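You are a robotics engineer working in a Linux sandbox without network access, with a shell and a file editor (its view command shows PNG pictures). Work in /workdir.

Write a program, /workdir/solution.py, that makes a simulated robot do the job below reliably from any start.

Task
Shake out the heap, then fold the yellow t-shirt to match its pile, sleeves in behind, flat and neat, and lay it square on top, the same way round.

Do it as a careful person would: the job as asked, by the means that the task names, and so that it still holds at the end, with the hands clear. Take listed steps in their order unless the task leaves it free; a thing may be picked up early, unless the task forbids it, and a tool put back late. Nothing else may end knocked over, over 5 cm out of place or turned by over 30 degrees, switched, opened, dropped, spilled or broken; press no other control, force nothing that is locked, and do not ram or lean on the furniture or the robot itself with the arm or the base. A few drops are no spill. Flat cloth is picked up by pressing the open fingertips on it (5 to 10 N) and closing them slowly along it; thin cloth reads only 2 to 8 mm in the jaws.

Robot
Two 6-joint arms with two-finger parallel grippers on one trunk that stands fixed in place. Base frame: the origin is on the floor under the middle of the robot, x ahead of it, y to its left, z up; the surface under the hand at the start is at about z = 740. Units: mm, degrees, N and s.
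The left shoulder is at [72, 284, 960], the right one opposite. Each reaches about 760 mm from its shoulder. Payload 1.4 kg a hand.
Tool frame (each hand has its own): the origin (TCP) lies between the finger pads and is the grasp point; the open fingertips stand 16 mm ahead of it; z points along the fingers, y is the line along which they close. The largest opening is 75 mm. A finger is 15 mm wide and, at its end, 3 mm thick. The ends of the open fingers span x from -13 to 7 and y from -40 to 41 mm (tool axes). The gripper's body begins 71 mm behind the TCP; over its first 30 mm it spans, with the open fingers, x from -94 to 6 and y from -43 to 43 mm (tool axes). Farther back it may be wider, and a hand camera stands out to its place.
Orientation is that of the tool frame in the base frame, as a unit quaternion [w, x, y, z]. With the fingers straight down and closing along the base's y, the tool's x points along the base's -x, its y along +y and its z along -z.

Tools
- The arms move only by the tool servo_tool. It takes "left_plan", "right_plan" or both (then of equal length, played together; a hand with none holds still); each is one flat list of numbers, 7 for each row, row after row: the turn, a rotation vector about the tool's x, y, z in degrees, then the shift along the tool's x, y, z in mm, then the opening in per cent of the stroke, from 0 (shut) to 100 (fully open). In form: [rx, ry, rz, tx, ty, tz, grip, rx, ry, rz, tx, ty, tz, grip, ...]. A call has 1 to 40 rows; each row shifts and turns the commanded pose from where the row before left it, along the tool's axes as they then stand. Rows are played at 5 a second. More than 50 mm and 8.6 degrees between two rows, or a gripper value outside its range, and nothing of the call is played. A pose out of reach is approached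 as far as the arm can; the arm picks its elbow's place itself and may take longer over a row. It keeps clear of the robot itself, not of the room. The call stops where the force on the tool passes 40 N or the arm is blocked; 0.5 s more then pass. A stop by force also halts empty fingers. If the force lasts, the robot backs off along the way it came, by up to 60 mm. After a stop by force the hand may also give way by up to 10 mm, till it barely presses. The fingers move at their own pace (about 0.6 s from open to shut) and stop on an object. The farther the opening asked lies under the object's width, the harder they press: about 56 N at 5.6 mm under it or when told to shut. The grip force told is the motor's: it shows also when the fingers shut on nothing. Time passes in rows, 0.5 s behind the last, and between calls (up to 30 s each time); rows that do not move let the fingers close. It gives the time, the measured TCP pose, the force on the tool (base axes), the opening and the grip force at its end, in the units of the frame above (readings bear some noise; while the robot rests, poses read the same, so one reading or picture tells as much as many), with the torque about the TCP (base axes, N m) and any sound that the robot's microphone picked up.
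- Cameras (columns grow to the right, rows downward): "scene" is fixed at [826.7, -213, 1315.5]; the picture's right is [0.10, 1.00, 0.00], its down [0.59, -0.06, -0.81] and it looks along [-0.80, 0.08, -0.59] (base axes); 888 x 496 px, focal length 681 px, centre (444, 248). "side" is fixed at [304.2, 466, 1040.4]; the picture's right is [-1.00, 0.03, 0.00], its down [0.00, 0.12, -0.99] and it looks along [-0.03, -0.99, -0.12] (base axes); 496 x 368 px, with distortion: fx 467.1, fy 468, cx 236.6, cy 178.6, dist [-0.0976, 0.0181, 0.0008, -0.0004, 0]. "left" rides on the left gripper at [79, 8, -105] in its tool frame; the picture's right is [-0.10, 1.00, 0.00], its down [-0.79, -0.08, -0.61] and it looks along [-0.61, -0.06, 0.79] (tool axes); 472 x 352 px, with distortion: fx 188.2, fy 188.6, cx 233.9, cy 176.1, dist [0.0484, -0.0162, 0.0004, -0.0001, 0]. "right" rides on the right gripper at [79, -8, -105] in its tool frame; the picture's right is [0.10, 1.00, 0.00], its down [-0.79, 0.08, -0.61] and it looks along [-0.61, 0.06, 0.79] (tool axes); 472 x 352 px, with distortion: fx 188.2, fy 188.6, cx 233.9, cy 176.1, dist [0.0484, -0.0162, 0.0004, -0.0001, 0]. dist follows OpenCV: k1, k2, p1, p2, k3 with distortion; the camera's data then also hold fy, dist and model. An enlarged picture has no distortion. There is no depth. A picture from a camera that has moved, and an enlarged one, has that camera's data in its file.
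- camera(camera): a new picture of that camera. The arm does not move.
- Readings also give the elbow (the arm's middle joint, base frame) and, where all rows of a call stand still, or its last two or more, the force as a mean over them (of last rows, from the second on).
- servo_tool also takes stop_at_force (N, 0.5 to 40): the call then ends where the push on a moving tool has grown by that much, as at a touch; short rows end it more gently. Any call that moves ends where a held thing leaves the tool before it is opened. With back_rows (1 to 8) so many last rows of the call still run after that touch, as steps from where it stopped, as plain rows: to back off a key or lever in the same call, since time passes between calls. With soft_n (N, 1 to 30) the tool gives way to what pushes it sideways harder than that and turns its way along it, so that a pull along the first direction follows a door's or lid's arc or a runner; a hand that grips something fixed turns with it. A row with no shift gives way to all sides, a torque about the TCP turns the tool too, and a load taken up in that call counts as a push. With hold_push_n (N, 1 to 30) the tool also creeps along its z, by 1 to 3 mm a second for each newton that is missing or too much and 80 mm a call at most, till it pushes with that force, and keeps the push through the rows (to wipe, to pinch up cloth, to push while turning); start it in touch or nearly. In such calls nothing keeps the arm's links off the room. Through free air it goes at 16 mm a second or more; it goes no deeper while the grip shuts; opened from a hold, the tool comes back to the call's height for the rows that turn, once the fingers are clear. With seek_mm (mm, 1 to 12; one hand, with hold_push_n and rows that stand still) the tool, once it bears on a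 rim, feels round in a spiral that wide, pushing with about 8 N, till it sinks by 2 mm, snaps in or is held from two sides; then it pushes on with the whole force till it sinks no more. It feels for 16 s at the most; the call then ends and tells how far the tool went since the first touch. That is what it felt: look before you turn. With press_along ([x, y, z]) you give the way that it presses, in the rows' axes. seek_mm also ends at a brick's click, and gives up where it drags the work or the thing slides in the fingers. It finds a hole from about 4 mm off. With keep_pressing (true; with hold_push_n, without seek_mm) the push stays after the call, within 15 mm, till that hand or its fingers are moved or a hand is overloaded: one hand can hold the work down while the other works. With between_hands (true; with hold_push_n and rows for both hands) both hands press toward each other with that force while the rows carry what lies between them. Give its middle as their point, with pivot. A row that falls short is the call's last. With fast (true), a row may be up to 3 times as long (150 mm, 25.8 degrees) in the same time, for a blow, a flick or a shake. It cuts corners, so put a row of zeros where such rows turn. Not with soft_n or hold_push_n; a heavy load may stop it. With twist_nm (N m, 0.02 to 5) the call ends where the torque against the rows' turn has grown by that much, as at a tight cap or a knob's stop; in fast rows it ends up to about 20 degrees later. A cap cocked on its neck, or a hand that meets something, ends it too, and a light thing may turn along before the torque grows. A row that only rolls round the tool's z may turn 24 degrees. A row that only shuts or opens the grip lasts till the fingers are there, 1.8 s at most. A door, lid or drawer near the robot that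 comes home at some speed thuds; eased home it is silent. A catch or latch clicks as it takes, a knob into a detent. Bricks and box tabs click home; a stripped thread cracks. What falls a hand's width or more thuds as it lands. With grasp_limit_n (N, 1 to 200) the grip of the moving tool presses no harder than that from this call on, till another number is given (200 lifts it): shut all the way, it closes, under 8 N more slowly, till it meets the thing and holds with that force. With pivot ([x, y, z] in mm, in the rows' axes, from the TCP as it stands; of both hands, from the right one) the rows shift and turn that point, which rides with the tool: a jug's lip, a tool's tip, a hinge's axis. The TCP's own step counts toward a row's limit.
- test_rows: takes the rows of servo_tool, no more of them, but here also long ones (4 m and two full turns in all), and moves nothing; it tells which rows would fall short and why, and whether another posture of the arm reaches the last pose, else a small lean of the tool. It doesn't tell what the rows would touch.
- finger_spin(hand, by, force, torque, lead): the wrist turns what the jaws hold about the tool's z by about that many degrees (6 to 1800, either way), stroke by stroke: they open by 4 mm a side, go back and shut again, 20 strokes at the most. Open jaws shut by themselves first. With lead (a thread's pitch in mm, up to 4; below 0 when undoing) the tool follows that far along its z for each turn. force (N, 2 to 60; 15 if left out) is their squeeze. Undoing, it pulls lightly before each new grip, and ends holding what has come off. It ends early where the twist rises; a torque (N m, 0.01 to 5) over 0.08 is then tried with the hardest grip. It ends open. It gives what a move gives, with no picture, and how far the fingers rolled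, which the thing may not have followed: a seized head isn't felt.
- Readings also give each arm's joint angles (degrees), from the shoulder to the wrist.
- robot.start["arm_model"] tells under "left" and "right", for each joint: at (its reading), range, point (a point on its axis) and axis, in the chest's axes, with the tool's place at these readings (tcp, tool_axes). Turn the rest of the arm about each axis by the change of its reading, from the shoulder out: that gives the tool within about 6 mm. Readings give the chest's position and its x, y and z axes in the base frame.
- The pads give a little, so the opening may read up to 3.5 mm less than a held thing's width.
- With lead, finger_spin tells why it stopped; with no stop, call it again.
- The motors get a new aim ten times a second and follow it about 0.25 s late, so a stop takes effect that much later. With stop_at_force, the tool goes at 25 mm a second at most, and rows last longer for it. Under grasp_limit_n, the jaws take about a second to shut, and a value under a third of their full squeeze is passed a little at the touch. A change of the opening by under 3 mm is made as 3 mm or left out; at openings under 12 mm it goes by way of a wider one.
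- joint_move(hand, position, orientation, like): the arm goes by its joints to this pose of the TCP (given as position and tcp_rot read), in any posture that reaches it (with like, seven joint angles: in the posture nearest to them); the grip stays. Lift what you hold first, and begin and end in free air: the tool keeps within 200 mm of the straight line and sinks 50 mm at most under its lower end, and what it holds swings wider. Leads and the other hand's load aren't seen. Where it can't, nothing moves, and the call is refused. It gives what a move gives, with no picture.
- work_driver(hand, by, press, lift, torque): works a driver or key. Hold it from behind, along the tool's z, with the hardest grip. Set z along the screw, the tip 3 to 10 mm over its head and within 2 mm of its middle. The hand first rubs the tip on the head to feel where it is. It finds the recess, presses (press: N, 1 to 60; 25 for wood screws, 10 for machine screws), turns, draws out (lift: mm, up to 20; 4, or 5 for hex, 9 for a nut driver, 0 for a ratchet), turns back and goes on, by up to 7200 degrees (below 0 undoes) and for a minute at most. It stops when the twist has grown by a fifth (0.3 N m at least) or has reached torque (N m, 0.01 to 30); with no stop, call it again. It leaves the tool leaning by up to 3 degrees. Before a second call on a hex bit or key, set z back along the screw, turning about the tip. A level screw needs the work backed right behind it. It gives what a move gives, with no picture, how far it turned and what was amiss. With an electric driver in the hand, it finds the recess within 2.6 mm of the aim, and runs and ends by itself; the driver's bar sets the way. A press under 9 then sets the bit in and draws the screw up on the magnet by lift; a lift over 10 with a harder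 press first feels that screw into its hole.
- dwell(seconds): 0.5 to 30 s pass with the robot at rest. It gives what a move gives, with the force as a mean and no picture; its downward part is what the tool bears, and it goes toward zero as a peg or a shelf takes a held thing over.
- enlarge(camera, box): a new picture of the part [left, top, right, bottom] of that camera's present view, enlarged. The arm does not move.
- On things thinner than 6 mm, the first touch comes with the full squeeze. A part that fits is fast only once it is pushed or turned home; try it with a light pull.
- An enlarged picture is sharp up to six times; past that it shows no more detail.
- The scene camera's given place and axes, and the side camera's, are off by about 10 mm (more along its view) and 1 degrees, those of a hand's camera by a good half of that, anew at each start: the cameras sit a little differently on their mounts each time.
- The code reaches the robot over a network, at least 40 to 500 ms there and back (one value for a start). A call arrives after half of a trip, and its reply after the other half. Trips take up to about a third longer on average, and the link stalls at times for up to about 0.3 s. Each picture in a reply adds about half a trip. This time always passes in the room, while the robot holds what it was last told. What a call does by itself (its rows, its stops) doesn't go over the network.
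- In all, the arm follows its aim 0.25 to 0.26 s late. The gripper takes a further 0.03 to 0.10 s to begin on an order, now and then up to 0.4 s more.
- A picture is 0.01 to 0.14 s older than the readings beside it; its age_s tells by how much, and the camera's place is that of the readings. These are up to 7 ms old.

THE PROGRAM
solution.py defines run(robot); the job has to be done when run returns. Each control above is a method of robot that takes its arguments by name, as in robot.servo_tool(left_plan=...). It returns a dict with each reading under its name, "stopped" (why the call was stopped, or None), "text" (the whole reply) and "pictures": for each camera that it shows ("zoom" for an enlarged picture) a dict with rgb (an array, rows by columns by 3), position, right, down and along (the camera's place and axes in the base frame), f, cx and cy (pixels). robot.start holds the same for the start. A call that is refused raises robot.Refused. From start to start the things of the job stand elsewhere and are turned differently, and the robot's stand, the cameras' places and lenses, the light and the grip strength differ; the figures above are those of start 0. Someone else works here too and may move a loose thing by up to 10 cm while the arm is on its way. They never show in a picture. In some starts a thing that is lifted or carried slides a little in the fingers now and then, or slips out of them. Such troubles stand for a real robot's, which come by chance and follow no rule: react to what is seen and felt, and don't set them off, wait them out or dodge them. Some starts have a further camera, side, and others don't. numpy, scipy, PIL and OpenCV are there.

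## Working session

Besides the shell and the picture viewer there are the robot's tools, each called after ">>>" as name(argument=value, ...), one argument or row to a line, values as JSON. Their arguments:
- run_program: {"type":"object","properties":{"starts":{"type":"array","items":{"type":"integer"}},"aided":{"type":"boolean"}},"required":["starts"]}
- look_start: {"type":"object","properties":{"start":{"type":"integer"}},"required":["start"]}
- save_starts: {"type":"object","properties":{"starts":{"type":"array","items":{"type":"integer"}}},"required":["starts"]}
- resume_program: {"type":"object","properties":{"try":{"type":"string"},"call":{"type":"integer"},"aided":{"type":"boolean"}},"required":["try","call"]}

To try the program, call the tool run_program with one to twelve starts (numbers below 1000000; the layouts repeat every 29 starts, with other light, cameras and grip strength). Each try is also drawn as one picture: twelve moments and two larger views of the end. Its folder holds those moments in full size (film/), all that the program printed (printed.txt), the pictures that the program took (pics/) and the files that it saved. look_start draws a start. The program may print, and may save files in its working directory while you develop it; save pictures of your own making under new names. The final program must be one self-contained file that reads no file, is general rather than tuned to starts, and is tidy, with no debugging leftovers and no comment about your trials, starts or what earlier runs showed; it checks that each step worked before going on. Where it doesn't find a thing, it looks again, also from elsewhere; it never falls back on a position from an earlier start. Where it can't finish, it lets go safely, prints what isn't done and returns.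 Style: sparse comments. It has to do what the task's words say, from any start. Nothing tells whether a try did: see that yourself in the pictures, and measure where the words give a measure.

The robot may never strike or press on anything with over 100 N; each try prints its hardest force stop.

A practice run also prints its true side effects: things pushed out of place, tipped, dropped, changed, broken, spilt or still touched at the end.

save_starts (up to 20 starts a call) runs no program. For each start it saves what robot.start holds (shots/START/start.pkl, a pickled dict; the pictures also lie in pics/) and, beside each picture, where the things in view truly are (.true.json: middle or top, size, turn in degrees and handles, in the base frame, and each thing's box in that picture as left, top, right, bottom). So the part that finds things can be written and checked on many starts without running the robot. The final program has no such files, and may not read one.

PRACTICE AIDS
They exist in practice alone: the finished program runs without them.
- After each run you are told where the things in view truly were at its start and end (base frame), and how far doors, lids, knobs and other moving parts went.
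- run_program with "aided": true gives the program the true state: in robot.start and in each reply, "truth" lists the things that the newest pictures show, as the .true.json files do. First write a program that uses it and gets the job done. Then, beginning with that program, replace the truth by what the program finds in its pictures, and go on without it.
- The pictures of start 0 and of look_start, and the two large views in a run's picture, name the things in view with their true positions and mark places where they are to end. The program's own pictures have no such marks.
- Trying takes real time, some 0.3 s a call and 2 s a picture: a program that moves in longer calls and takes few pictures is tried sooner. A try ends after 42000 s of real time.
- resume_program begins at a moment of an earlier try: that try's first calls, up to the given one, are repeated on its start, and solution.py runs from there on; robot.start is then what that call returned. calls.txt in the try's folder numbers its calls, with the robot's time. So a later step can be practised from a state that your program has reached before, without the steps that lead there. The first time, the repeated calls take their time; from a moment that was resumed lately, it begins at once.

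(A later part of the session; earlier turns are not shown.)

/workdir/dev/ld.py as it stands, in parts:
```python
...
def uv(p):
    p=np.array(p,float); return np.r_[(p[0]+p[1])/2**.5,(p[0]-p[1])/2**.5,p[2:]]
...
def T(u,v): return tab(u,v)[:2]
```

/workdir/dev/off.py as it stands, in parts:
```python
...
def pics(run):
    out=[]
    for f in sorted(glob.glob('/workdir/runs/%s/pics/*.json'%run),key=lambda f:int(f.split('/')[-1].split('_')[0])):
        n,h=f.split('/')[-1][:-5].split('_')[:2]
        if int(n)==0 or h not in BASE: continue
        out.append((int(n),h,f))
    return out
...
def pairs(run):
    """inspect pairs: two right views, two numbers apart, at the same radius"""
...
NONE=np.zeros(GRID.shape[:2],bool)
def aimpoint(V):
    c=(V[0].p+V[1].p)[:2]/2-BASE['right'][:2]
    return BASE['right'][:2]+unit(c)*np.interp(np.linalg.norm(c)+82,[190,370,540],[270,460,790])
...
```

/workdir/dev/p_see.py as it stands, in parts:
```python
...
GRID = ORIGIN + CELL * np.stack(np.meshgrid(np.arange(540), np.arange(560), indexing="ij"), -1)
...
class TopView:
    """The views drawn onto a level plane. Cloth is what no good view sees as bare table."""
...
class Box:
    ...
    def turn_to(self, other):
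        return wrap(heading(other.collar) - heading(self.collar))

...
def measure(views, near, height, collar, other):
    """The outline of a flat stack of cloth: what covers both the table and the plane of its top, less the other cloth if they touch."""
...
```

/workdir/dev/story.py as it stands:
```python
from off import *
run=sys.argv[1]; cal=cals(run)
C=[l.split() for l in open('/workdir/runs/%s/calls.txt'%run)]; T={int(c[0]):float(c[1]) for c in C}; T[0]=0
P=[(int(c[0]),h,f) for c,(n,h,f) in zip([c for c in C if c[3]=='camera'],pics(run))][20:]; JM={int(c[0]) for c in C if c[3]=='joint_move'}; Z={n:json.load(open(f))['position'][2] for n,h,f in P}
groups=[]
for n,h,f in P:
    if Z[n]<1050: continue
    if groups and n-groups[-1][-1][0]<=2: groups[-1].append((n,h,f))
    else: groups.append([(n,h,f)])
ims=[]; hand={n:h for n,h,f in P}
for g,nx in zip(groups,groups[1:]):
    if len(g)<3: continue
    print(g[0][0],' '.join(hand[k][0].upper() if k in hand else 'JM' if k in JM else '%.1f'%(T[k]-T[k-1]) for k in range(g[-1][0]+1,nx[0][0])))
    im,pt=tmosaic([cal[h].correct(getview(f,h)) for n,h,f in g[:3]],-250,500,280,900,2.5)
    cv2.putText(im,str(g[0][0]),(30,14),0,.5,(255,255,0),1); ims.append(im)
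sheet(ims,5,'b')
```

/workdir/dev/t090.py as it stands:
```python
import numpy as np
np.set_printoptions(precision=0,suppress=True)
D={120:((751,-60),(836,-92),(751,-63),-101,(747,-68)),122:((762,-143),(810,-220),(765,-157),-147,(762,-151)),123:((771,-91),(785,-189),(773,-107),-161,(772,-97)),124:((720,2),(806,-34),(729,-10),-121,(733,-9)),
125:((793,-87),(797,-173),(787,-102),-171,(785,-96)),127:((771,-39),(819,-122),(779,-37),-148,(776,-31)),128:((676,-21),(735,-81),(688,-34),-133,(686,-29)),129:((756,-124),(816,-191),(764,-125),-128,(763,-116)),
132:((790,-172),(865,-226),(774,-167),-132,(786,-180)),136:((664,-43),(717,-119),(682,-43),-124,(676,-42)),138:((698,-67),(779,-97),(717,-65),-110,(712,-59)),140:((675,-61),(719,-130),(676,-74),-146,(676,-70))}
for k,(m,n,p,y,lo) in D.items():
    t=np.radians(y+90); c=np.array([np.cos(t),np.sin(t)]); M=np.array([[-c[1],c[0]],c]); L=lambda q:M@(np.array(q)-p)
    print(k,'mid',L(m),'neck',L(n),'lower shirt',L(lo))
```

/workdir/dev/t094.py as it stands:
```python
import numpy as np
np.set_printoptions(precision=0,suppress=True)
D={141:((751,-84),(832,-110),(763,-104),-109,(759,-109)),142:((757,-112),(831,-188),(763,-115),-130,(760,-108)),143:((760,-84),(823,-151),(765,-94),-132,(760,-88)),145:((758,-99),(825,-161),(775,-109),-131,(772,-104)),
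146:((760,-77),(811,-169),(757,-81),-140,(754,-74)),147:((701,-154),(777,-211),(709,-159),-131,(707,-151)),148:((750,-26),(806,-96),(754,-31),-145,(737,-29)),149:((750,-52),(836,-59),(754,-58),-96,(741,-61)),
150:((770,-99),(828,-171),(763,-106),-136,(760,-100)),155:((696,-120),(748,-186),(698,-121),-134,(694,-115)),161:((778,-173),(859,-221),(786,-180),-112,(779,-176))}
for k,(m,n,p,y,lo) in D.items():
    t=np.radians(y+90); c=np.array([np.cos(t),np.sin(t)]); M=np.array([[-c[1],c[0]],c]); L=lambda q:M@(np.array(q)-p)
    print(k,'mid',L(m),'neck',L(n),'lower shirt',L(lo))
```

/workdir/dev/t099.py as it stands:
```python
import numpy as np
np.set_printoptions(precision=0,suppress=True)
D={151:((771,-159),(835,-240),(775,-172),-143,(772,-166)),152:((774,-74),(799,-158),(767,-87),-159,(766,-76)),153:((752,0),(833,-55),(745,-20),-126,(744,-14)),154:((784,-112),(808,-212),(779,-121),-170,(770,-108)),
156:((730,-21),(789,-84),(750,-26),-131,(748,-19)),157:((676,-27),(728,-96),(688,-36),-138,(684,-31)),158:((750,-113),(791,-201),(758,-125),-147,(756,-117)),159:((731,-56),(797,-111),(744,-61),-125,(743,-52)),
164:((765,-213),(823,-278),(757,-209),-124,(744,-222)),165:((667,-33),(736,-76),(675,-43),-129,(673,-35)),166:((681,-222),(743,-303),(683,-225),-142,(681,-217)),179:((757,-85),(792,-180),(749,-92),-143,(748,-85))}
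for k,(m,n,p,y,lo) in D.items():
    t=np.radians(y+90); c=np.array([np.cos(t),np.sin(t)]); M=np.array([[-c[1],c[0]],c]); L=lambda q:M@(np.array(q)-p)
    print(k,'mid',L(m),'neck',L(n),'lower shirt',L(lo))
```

View /workdir/v/a.jpg

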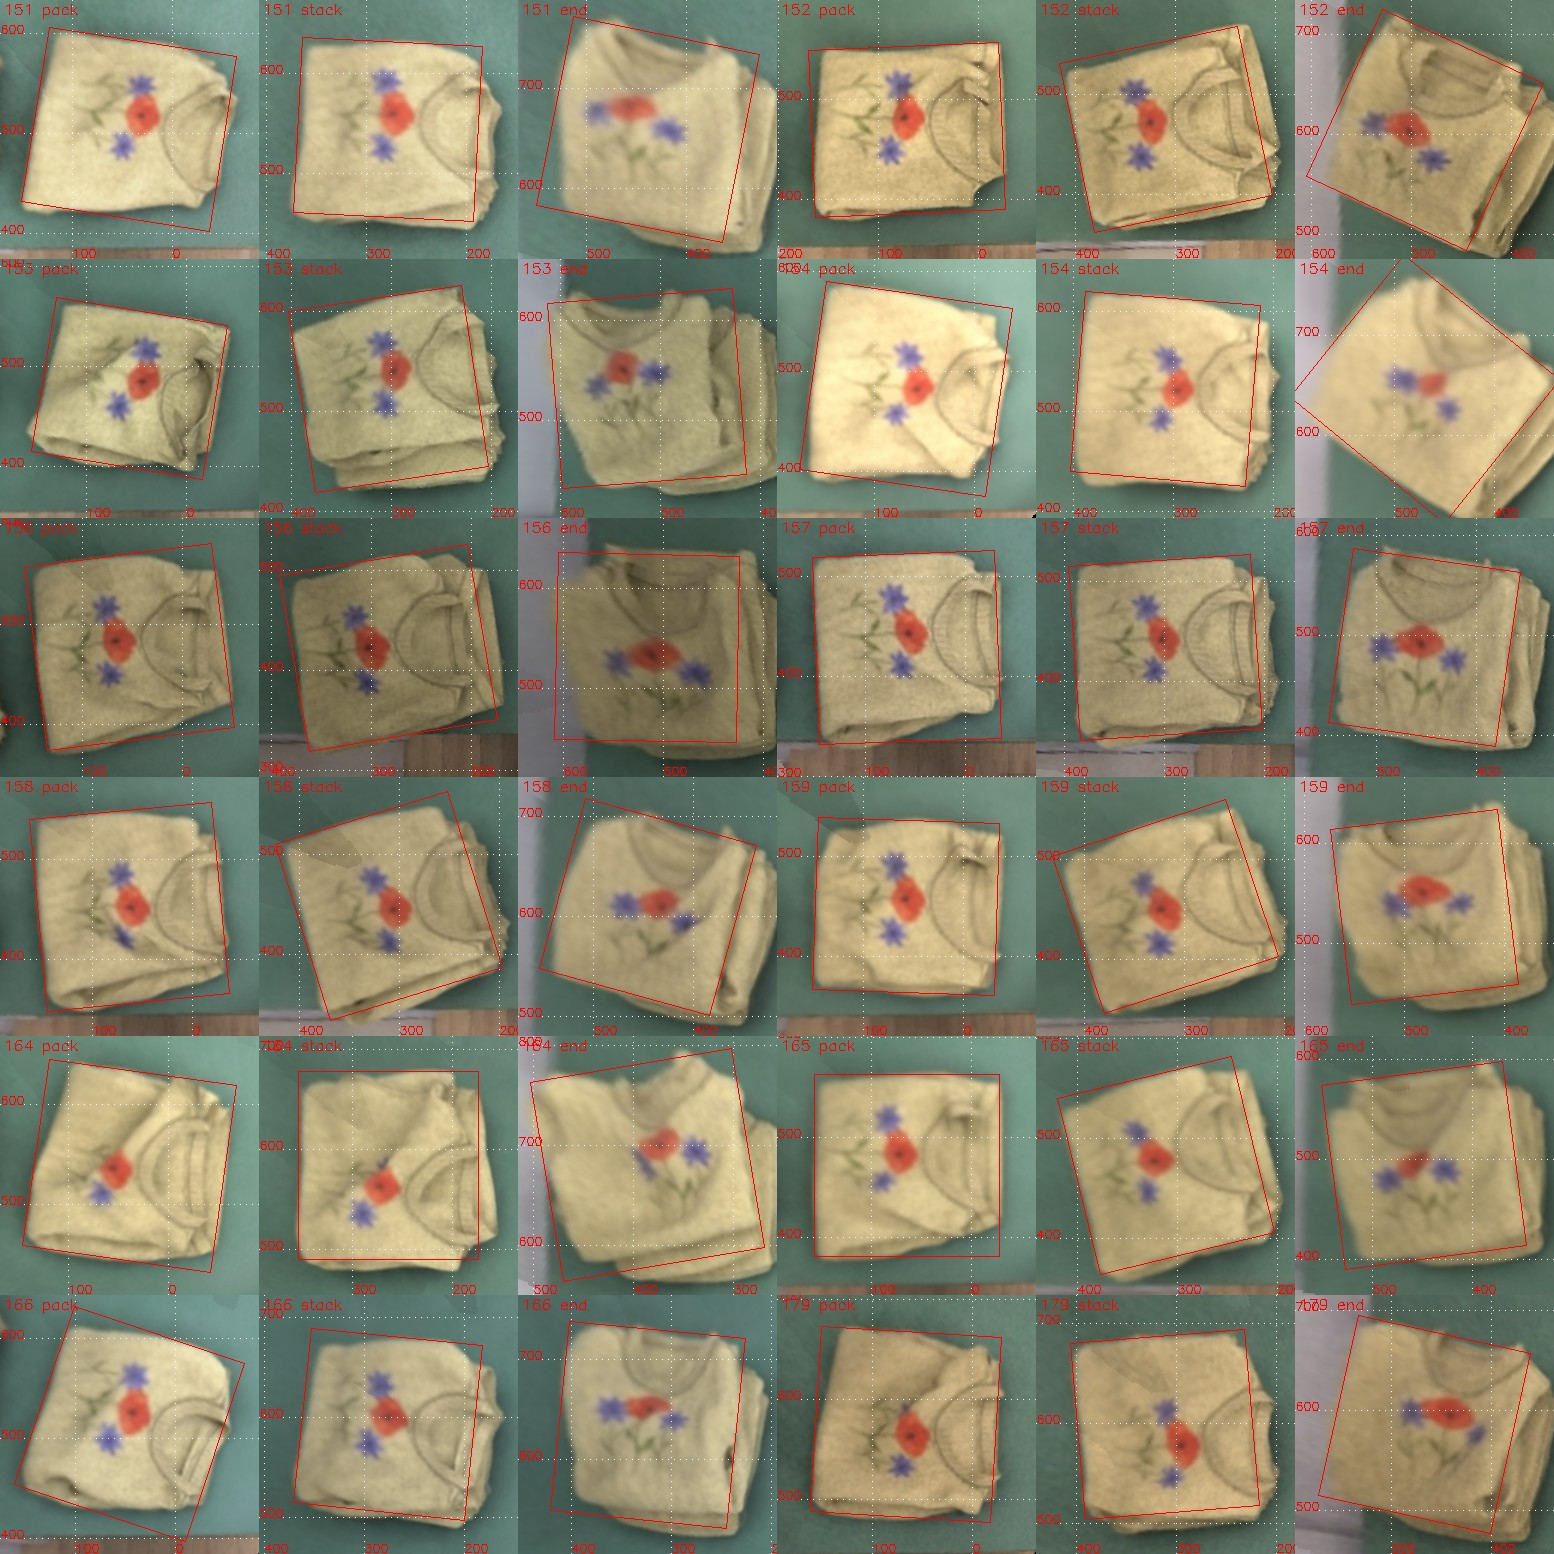

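```bash
cd /workdir/dev && python3 off.py 099_start164 14 40 2>&1 | tail -15; python3 story.py 099_start156 | cut -c1-220; grep -n -i "stop" ../runs/099_start156/calls.txt | head
```

```text
53 [377.7 688.6] theta 71 [165.3 192.7] 0.94
292 [ 36.6 536.2] theta 187 [184.3 184.8] 0.92
296 [395.1 683.7] theta 80 [163.9 192. ] 0.95
306 [321.  521.8] theta 90 [164.  195.2] 0.95
318 [436.4 611.3] theta 159 [165.6 182.9] 0.95
330 [467. 618.] theta 170 [164.5 176.9] 0.96
342 [484.2 622.7] theta 173 [163.7 176.7] 0.96
346 [ 37.7 535.5] theta 97 [184.9 184. ] 0.92
356 [285.5 578.5] theta 179 [167.8 182. ] 0.96
360 [ 36.2 535.5] theta 188 [184.4 184.8] 0.92
374 [281.4 598.2] theta 180 [212.1 209.3] 0.93
386 [417.3 665.2] theta 28 [207.8 266.2] 0.89
397 [451.3 675.2] theta 8 [230.8 257.9] 0.86
409 [463.  705.8] theta 262 [253.5 243.9] 0.84
418 [412.2 700.1] theta 350 [243.6 244.3] 0.86
45 3.9 L R 2.3 1.8 1.1 3.0 1.2 1.2 1.1 1.3 1.3 2.1 0.5 2.2 4.2 2.2 2.0 2.7 4.3 2.0 1.4 2.8
77 3.8 L R 2.3 1.8 1.2 2.3 L 2.5 1.8 1.2 3.6 1.4 2.0 0.5 2.3 4.2 2.2 2.6 1.5 2.5
103 4.4 L R 2.5 1.9 1.2 1.9 R 2.2 1.9 1.1 2.9 1.2 1.3 1.3 2.2 0.5 2.6 4.8 2.1 2.6 1.4 2.2
131 4.3 L R 2.4 1.9 1.2 2.9 1.3 1.1 1.3 1.4 2.2 0.6 2.0 4.3 2.1 2.6 1.6 2.3
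155 4.3 L R 2.2 2.0 1.2 3.0 1.2 1.2 2.0 0.6 2.6 4.6 2.0 2.6 1.5 2.2
177 2.8 2.0 2.2 1.1 1.6 1.1 2.2
189 2.8 2.0 2.2 1.2 1.6 1.3 2.2
201 3.2 R 2.3 1.4 1.3 JM 1.8 1.6 1.8 2.4 1.4 1.6
218 3.1 R 2.2 1.6 1.8 1.2 2.6 2.0 1.4 2.4
233 3.1 R 2.2 1.3 1.8 1.2 3.1 2.1 1.4 2.4
248 2.9 2.1 2.2 1.2 1.6 1.2 2.4
260 2.9 R 2.2 1.9 1.2 2.2 2.2 1.3 2.6
274 3.0 R 2.2 1.8 1.2 3.3 2.0 1.4 2.1
288 4.7 L R 2.3 1.8 1.2 5.0 2.0 2.6 1.2 2.6
304 3.2 1.8 3.5 1.2 2.5 2.3
334 3.3 1.8 3.4 1.3 2.2 2.3
347 4.1 L R 2.2 1.8 1.2 7.3 2.0 1.8 2.4
```

View /workdir/v/a.jpg

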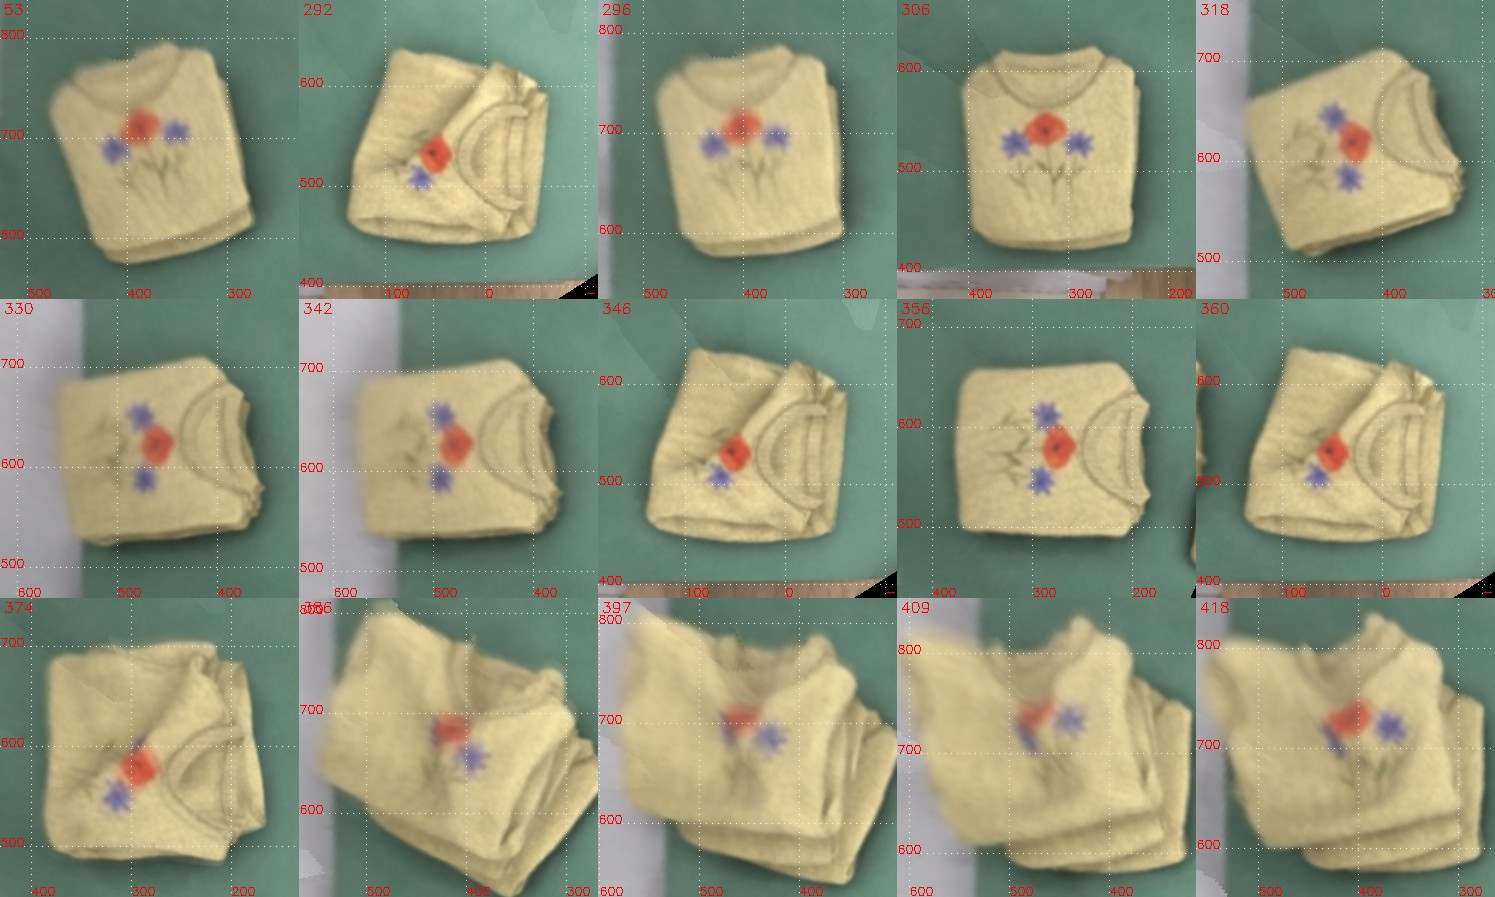

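```bash
cd /workdir/dev && cat > lat.py <<'EOF'
from off import *
import io,contextlib
TR={}
for f in ('t090.py','t094.py','t099.py'):
    ns={}
    with contextlib.redirect_stdout(io.StringIO()): exec(open(f).read(),ns)
    TR.update(ns['D'])
np.set_printoptions(precision=2,suppress=True,linewidth=200)
def one(r):
    run=r.split('/')[-1]; PP=pairs(run); last=[n for n,h,f in pics(run) if h=='left'][-1]
    k=next((i for i,(n,V) in enumerate(PP) if n>last),len(PP)-1); s=int(run[9:])
    def M(i,z,c):
        b=measure(PP[i][1],aimpoint(PP[i][1]),z,c,NONE); t=TopView(PP[i][1],.8*z); b.blue=GRID[t.blue&b.mask]; return b
    j=k-1
    while uv(aimpoint(PP[j][1]))[0]<170: j-=1
    home,pile,pack=M(0,40,None),M(j,40,T(-1,0)),M(j+1,22,T(-1,0))
    out=[s,s%29,len(pack.red)/len(home.red),len(pack.blue)/len(home.blue),len(pack.blue)/max(1,len(pack.red)),pack.turn_to(pile),pack.size[0],(pile.middle-pack.middle)@pile.across,(pack.red.mean(0)-pack.middle)@pack.across,(GRID[pack.mask].mean(0)-pack.middle)@pack.across,uv(pile.middle)[1]]
    if s in TR:
        m,n,p,y,lo=TR[s]; t=np.radians(y+90); c=np.array([np.cos(t),np.sin(t)]); A=np.array([[-c[1],c[0]],c]); out+=[*A@(np.array(m)-p),*A@(np.array(n)-p)]
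    else: out+=[np.nan]*4
    return out
from multiprocessing import Pool
D=np.array(Pool(2).map(one,sorted(glob.glob('/workdir/runs/08[69]_start1??')+glob.glob('/workdir/runs/09[049]_start1??'))))
np.save('/tmp/lat.npy',D)
print('blue',[(int(d[0]),round(float(d[3]),2),round(float(d[2]),2)) for d in D[np.argsort(D[:,3])][:16]],np.median(D[:,3]))
E=D[~np.isnan(D[:,-1])]
for d in E[np.argsort(E[:,11])]: print(*['%5.0f'%x for x in d[[0,1,5,6,7,8,9,10,11,12,13,14]]])
print(np.corrcoef(E[:,5:].T)[-4:])
EOF
python3 lat.py 2>&1; for s in 164 179 153; do python3 story.py 099_start$s | tail -6 | cut -c1-100; done
```

```text
blue [(126, 0.39, 0.75), (143, 0.48, 1.18), (164, 0.5, 1.01), (179, 0.51, 1.31), (113, 0.59, 1.34), (135, 0.59, 1.25), (137, 0.64, 1.36), (158, 0.78, 1.3), (138, 0.83, 1.12), (128, 0.83, 0.95), (112, 0.87, 1.38), (107, 0.92, 0.84), (105, 0.95, 0.76), (156, 0.95, 1.18), (121, 1.01, 1.24), (118, 1.05, 1.09)] 1.1997153700189753
  136    20    11   198    48    11     4   470   -10   -15   -43    72
  156    11     6   188    11     9    -0   431    -9   -18   -18    67
  138    22    18   192    93    13     4   437    -8   -17    -9    69
  127    11     2   209    -1    12     2   544    -8    -3   -11    93
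  129    13    13   183    54    -0     0   457    -4    -7   -20    82
  145     0     7   184    14    13     2   461    -4   -19    -6    72
  159    14    21   175    81     8    -1   452    -3   -14   -11    72
  157    12     1   191    27    17     4   438    -3   -15   -10    71
  142    26    16   187    68     5     0   586    -2    -7   -12    99
  147     2    20   167    78    21     5   504    -1    -9     5    85
  155    10     8   173    38     8     3   524    -1    -2   -12    81
  148     3    10   184    49     2     1   473    -0    -6     5    83
  158    13    13   196    72     2     1   449    -0   -14   -14    82
  166    21     8   191    36    14     2   593     0    -4    -1    98
  164    19     9   191    43    -6    -2   579     1     9   -20    93
  128    12     5   189    37     9     1   444     1   -18    -2    66
  165    20    14   186    57    14     3   471     3   -13    13    68
  120     4    22   189    87    -2     1   459     3    -1   -12    89
  123     7     9   188    40     6     2   487     3   -16   -15    81
  161    16    24   194   101     2     1   536     3   -10   -11    83
  143    27    -4   190   -11    -2     2   529     4   -10    -4    81
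  151     6     7   179    31    17     2   542     5   -13     7    90
  146     1    11   167    45     2    -2   495     5    -1   -15   102
  122     6     2   194     5     8     4   480     5   -13     3    77
  149     4    19   168    88    13     1   491     6    -5     8    82
  124     8     5   196    22    13     1   497     6   -14    19    78
  140    24     4   168    31     7    -2   500     6   -11     4    70
  154     9    -0   192     8     2     0   517     6    -8    13    95
  132    16    18   178    73    18     0   587     7    15    17   107
  125     9     7   185    31     1    -0   535     8   -14    -1    72
  150     5    15   172    64     7    -0   611    10    -0     2    92
  179     5    14   189    58    -8    -1   592    11    -1   -19    96
  152     7    10   170    46    14     2   461    11   -10     4    78
  141    25     8   192    29    12    -0   496    15   -18    17    67
  153     8    16   160    65    11     1   516    20    -6    23    92
[[ 0.03 -0.43  0.04 -0.1  -0.35  0.36  1.    0.23  0.65  0.25]
 [ 0.28 -0.22  0.25 -0.24 -0.35  0.66  0.23  1.    0.05  0.81]
 [-0.06 -0.35 -0.06  0.42 -0.    0.14  0.65  0.05  1.    0.07]
 [ 0.19 -0.14  0.15 -0.2  -0.28  0.73  0.25  0.81  0.07  1.  ]]
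197 2.6 R 1.6 1.5 0.8 1.8 1.6 1.0 2.4
211 2.1 R 1.7 1.4 0.8 3.0 1.6 1.1 1.8
225 3.6 L R 2.1 1.4 0.9 2.0 L R 2.0 1.5 0.8 1.4 R 1.7 1.4 0.8 4.9 1.6 2.2 0.8 1.6
252 2.8 1.5 3.0 0.8 2.0 1.6
304 2.8 1.4 3.2 0.8 1.8 1.7
317 3.6 L R 1.9 1.4 1.3 7.3 1.7 1.8 2.0
162 2.5 R 1.6 1.4 0.8 1.7 1.6 1.0 2.4
176 2.1 R 1.9 1.4 0.7 3.0 1.6 1.0 2.0
190 3.6 L R 1.8 1.4 0.9 1.4 R 1.7 1.3 0.8 4.7 1.6 2.2 0.8 1.6
211 2.8 1.4 2.2 0.7 2.2 1.6
263 2.8 1.5 3.4 0.8 1.9 1.6
276 3.7 L R 2.1 1.4 1.0 1.4 L 2.1 1.4 0.8 7.3 1.7 1.8 2.0
185 2.5 R 2.0 1.5 1.0 1.9 1.8 1.1 2.4
199 2.3 R 1.8 1.5 0.9 3.1 1.7 1.1 2.0
213 4.4 L R 1.9 1.5 0.9 4.5 1.7 2.4 1.0 2.5
229 2.8 1.6 2.9 0.9 1.9 1.8
292 3.1 1.5 4.4 1.0 1.9 1.9
305 4.0 L R 1.8 1.6 1.4 7.2 1.8 1.9 2.3
```

```bash
cd /workdir/dev && cat > pf.py <<'EOF'
import glob,re,numpy as np
num=lambda s:[float(x) for x in re.findall(r'-?\d+\.?\d*',s)]
D=[]
for f in sorted(glob.glob('/workdir/runs/0[6-9]*/log.txt')):
    if int(f[14:17])<67: continue
    L=open(f).read().split('\n'); n0=0
    for i,l in enumerate(L):
        if l.startswith('== shirt'): n0=int(re.search(r'#(\d+)',l)[1])
        if l.startswith('pressed') and ' r uv' in l and L[i+1].startswith('closed') and not L[i-1].startswith('pressed'):
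            p,e,F,s=[np.array(num(x)) for x in re.findall(r'\[(.*?)\]',l)]; p2,e2,F2,s=[np.array(num(x)) for x in re.findall(r'\[(.*?)\]',L[i+1])]
            r=np.linalg.norm(p[:2]-[-170,255]); op=float(re.search(r'open ([\d.]+)',L[i+2])[1])
            if r<340: D.append((int(f.split('start')[1].split('/')[0]),r,int(re.search(r'#(\d+)',l)[1])-n0-2,p[2],e[2],F[2],e2[2],np.linalg.norm(F2),op))
for d in sorted(D,key=lambda d:d[1]): print(*['%5.0f'%x for x in d[:-1]],d[-1])
EOF
python3 pf.py
```

```text
   75   157     2   747     9     7    10     4 2.4
   70   157     2   749    10     7    12     7 2.6
   43   165     2   747     9     5    10     4 2.6
   62   171     2   745     8     9     9     6 2.9
   41   177     2   746     9    10    10     6 2.3
   72   179     2   745     8    10    10     7 2.4
   44   182     2   745     8    10    10     8 2.4
   49   183     2   744     8     9     9     7 2.3
   29   186     2   745     7     5     9     4 2.2
   32   186     3   743    12    16    14     8 2.2
   36   187     2   746     9     7    11     6 2.6
   47   188     2   745     9    11    10     7 2.2
   70   188     2   747    10     8    11     8 2.3
   46   191     2   745     9    11    10     9 2.5
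   42   193     2   745     9    14    10     9 2.4
   58   193     2   744     8    12     9    10 2.5
   54   198     3   742    12    15    13    10 2.2
   33   198     2   744     8     9     9     9 3.1
   64   200     7   747    10     9    12    10 0.0
   35   201     2   744     9    13    10    11 2.8
   64   203    12   748    10     9    12    10 0.2
   40   204     2   743     8    15     9    11 2.3
   53   204     3   743    12    15    13    10 2.2
   51   205     2   743     8    15    10    11 2.2
   31   205     2   744     9    15     9    11 3.1
   78   206     2   743     8     8     9     8 2.4
   52   213     2   742     7    14     8     7 2.6
   77   213     2   743     8    10     9    10 2.5
   80   215     2   743     8    12     9    10 2.3
   61   216     2   743     7     8     9    12 2.2
   57   217     2   743     9    12    10    11 2.4
   38   217     2   742     7    13     9    14 3.5
   68   219     2   744     9    14    10    12 3.6
   37   219     2   742     8    11     8    12 2.5
   68   220     2   744     8    10     9    10 2.2
   56   228     2   743     9    14    10    14 2.5
   66   241     2   742     9    11    10    13 2.3
   30   244     2   742     9    11    11    13 2.2
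   85   247     2   743    10    11    12    11 2.8
   55   252     2   742    10    13    12    13 2.2
   59   252     2   743    11    11    12    13 2.2
   83   253     2   741     9     8    10    11 2.3
   79   257     2   743    11    12    12    14 2.1
   39   257     2   742    11    14    12    15 2.3
   45   262     2   742    11    11    13    12 3.2
   68   263     2   743    11    19    12    15 2.1
   60   263     2   743    12    14    13    10 3.0
   64   265     2   742    12    17    13    14 2.4
   45   268     2   742    12    14    14    13 4.3
   74   276     2   743    13    14    14    11 2.4
   50   277     2   743    13    17    15    14 3.1
   34   291     2   743    14    12    15    12 2.3
   48   296     2   742    13    15    15    11 3.5
   63   303     2   742    14    13    16    13 2.3
   70   335     2   743    17     7    20    12 2.3
```

```bash
cd /workdir/dev; ls; wc -l p_*.py; cat ed.py; cat all.sh
```

```text
M10.pkl
M13.pkl
M19.pkl
M21.pkl
M27.pkl
M28.pkl
MM10.pkl
MM13.pkl
MM19.pkl
MM21.pkl
MM27.pkl
MM28.pkl
X10.pkl
X19.pkl
X21.pkl
ab.py
all.sh
ba.py
ba2.py
beamhf.pkl
chg.py
draws.py
drift.py
dv.py
e1.py
e10.py
e11.py
e12.py
e14.py
e15.py
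e16.py
e17.py
e2.py
e21.py
e22.py
e23.py
e24.py
e25.py
e26.py
e28.py
e29.py
e3.py
e31.py
e32.py
e33.py
e34.py
e35.py
e37.py
e38.py
e39.py
e4.py
e40.py
e41.py
e42.py
e43.py
e45.py
e46.py
e47.py
e48.py
e5.py
e50.py
e51.py
e52.py
e60.py
e61.py
e62.py
e63.py
e64.py
e65.py
e66.py
e67.py
e68.py
e69.py
e70.py
e71.py
e72.py
e73.py
e74.py
e75.py
ed.py
edges.py
edit1.py
edit2.py
fake.py
fakeviews.json
final.py
gate.py
graze.py
homes.py
judge.py
kin.py
last.py
lat.py
lays.py
lays2.py
ld.py
lib0.py
mc.py
mcache.pkl
mk.py
mkck.py
mkstates.py
mo.py
neck.npy
neck.py
newcal.pkl
off.py
offall.py
old
orient.py
p_geo.py
p_hands.py
p_job.py
p_rig.py
p_see.py
packs.py
pf.py
pics.py
piles.pkl
pk.py
place.py
place2.npy
place2.py
place3.py
probe.pkl
pst.py
pushes.py
pushfit.py
pushfit2.py
pushfit3.py
pz.py
rp.py
sc.py
seq.py
sh.py
shear.py
shear2.py
shove.py
skew.py
sn.py
st.py
stage.py
states.pkl
story.py
strips.py
t.py
t089.py
t090.py
t094.py
t099.py
t_ap.py
t_arm.py
t_b19.py
t_beam.py
t_beam2.py
t_beam3.py
t_beam4.py
t_bench.py
t_c53.py
t_c54.py
t_c55.py
t_c56.py
t_cal.py
t_cal2.py
t_cl.py
t_col.py
t_fit.py
t_gap.py
t_gap2.py
t_guard.py
t_half.py
t_insp.py
t_lay.py
t_lv.py
t_meas.py
t_mid.py
t_newcal.py
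t_pair.py
t_pile.py
t_push.py
t_push2.py
t_red.py
t_red2.py
t_reg.py
t_reg2.py
t_seg.py
t_st.py
t_st2.py
t_strip.py
t_tips.py
t_to.py
t_tri.py
t_tri2.py
t_tri3.py
t_tri4.py
t_view.py
t_w.py
t_wedge.py
t_x.py
tp.py
two.py
vis.py
x1.py
  293 p_geo.py
  317 p_hands.py
  520 p_job.py
  222 p_rig.py
  296 p_see.py
 1648 total
def sub(f,a,b):
    s=open(f).read()
    assert s.count(a)==1,(f,a,s.count(a))
    open(f,'w').write(s.replace(a,b))
def cut(f,a,b,new):
    s=open(f).read(); i=s.index(a); j=s.index(b,i) if b else len(s)
    open(f,'w').write(s[:i]+new+s[j:])
G,R,S,H,J='p_geo.py','p_rig.py','p_see.py','p_hands.py','p_job.py'
#!/bin/bash
cd /workdir/dev; for s in ${@:-$(seq 0 28)}; do echo $s; done | xargs -P2 -I{} sh -c 'python3 fake.py {} 2>&1 | tail -2 | cut -c1-230'
```

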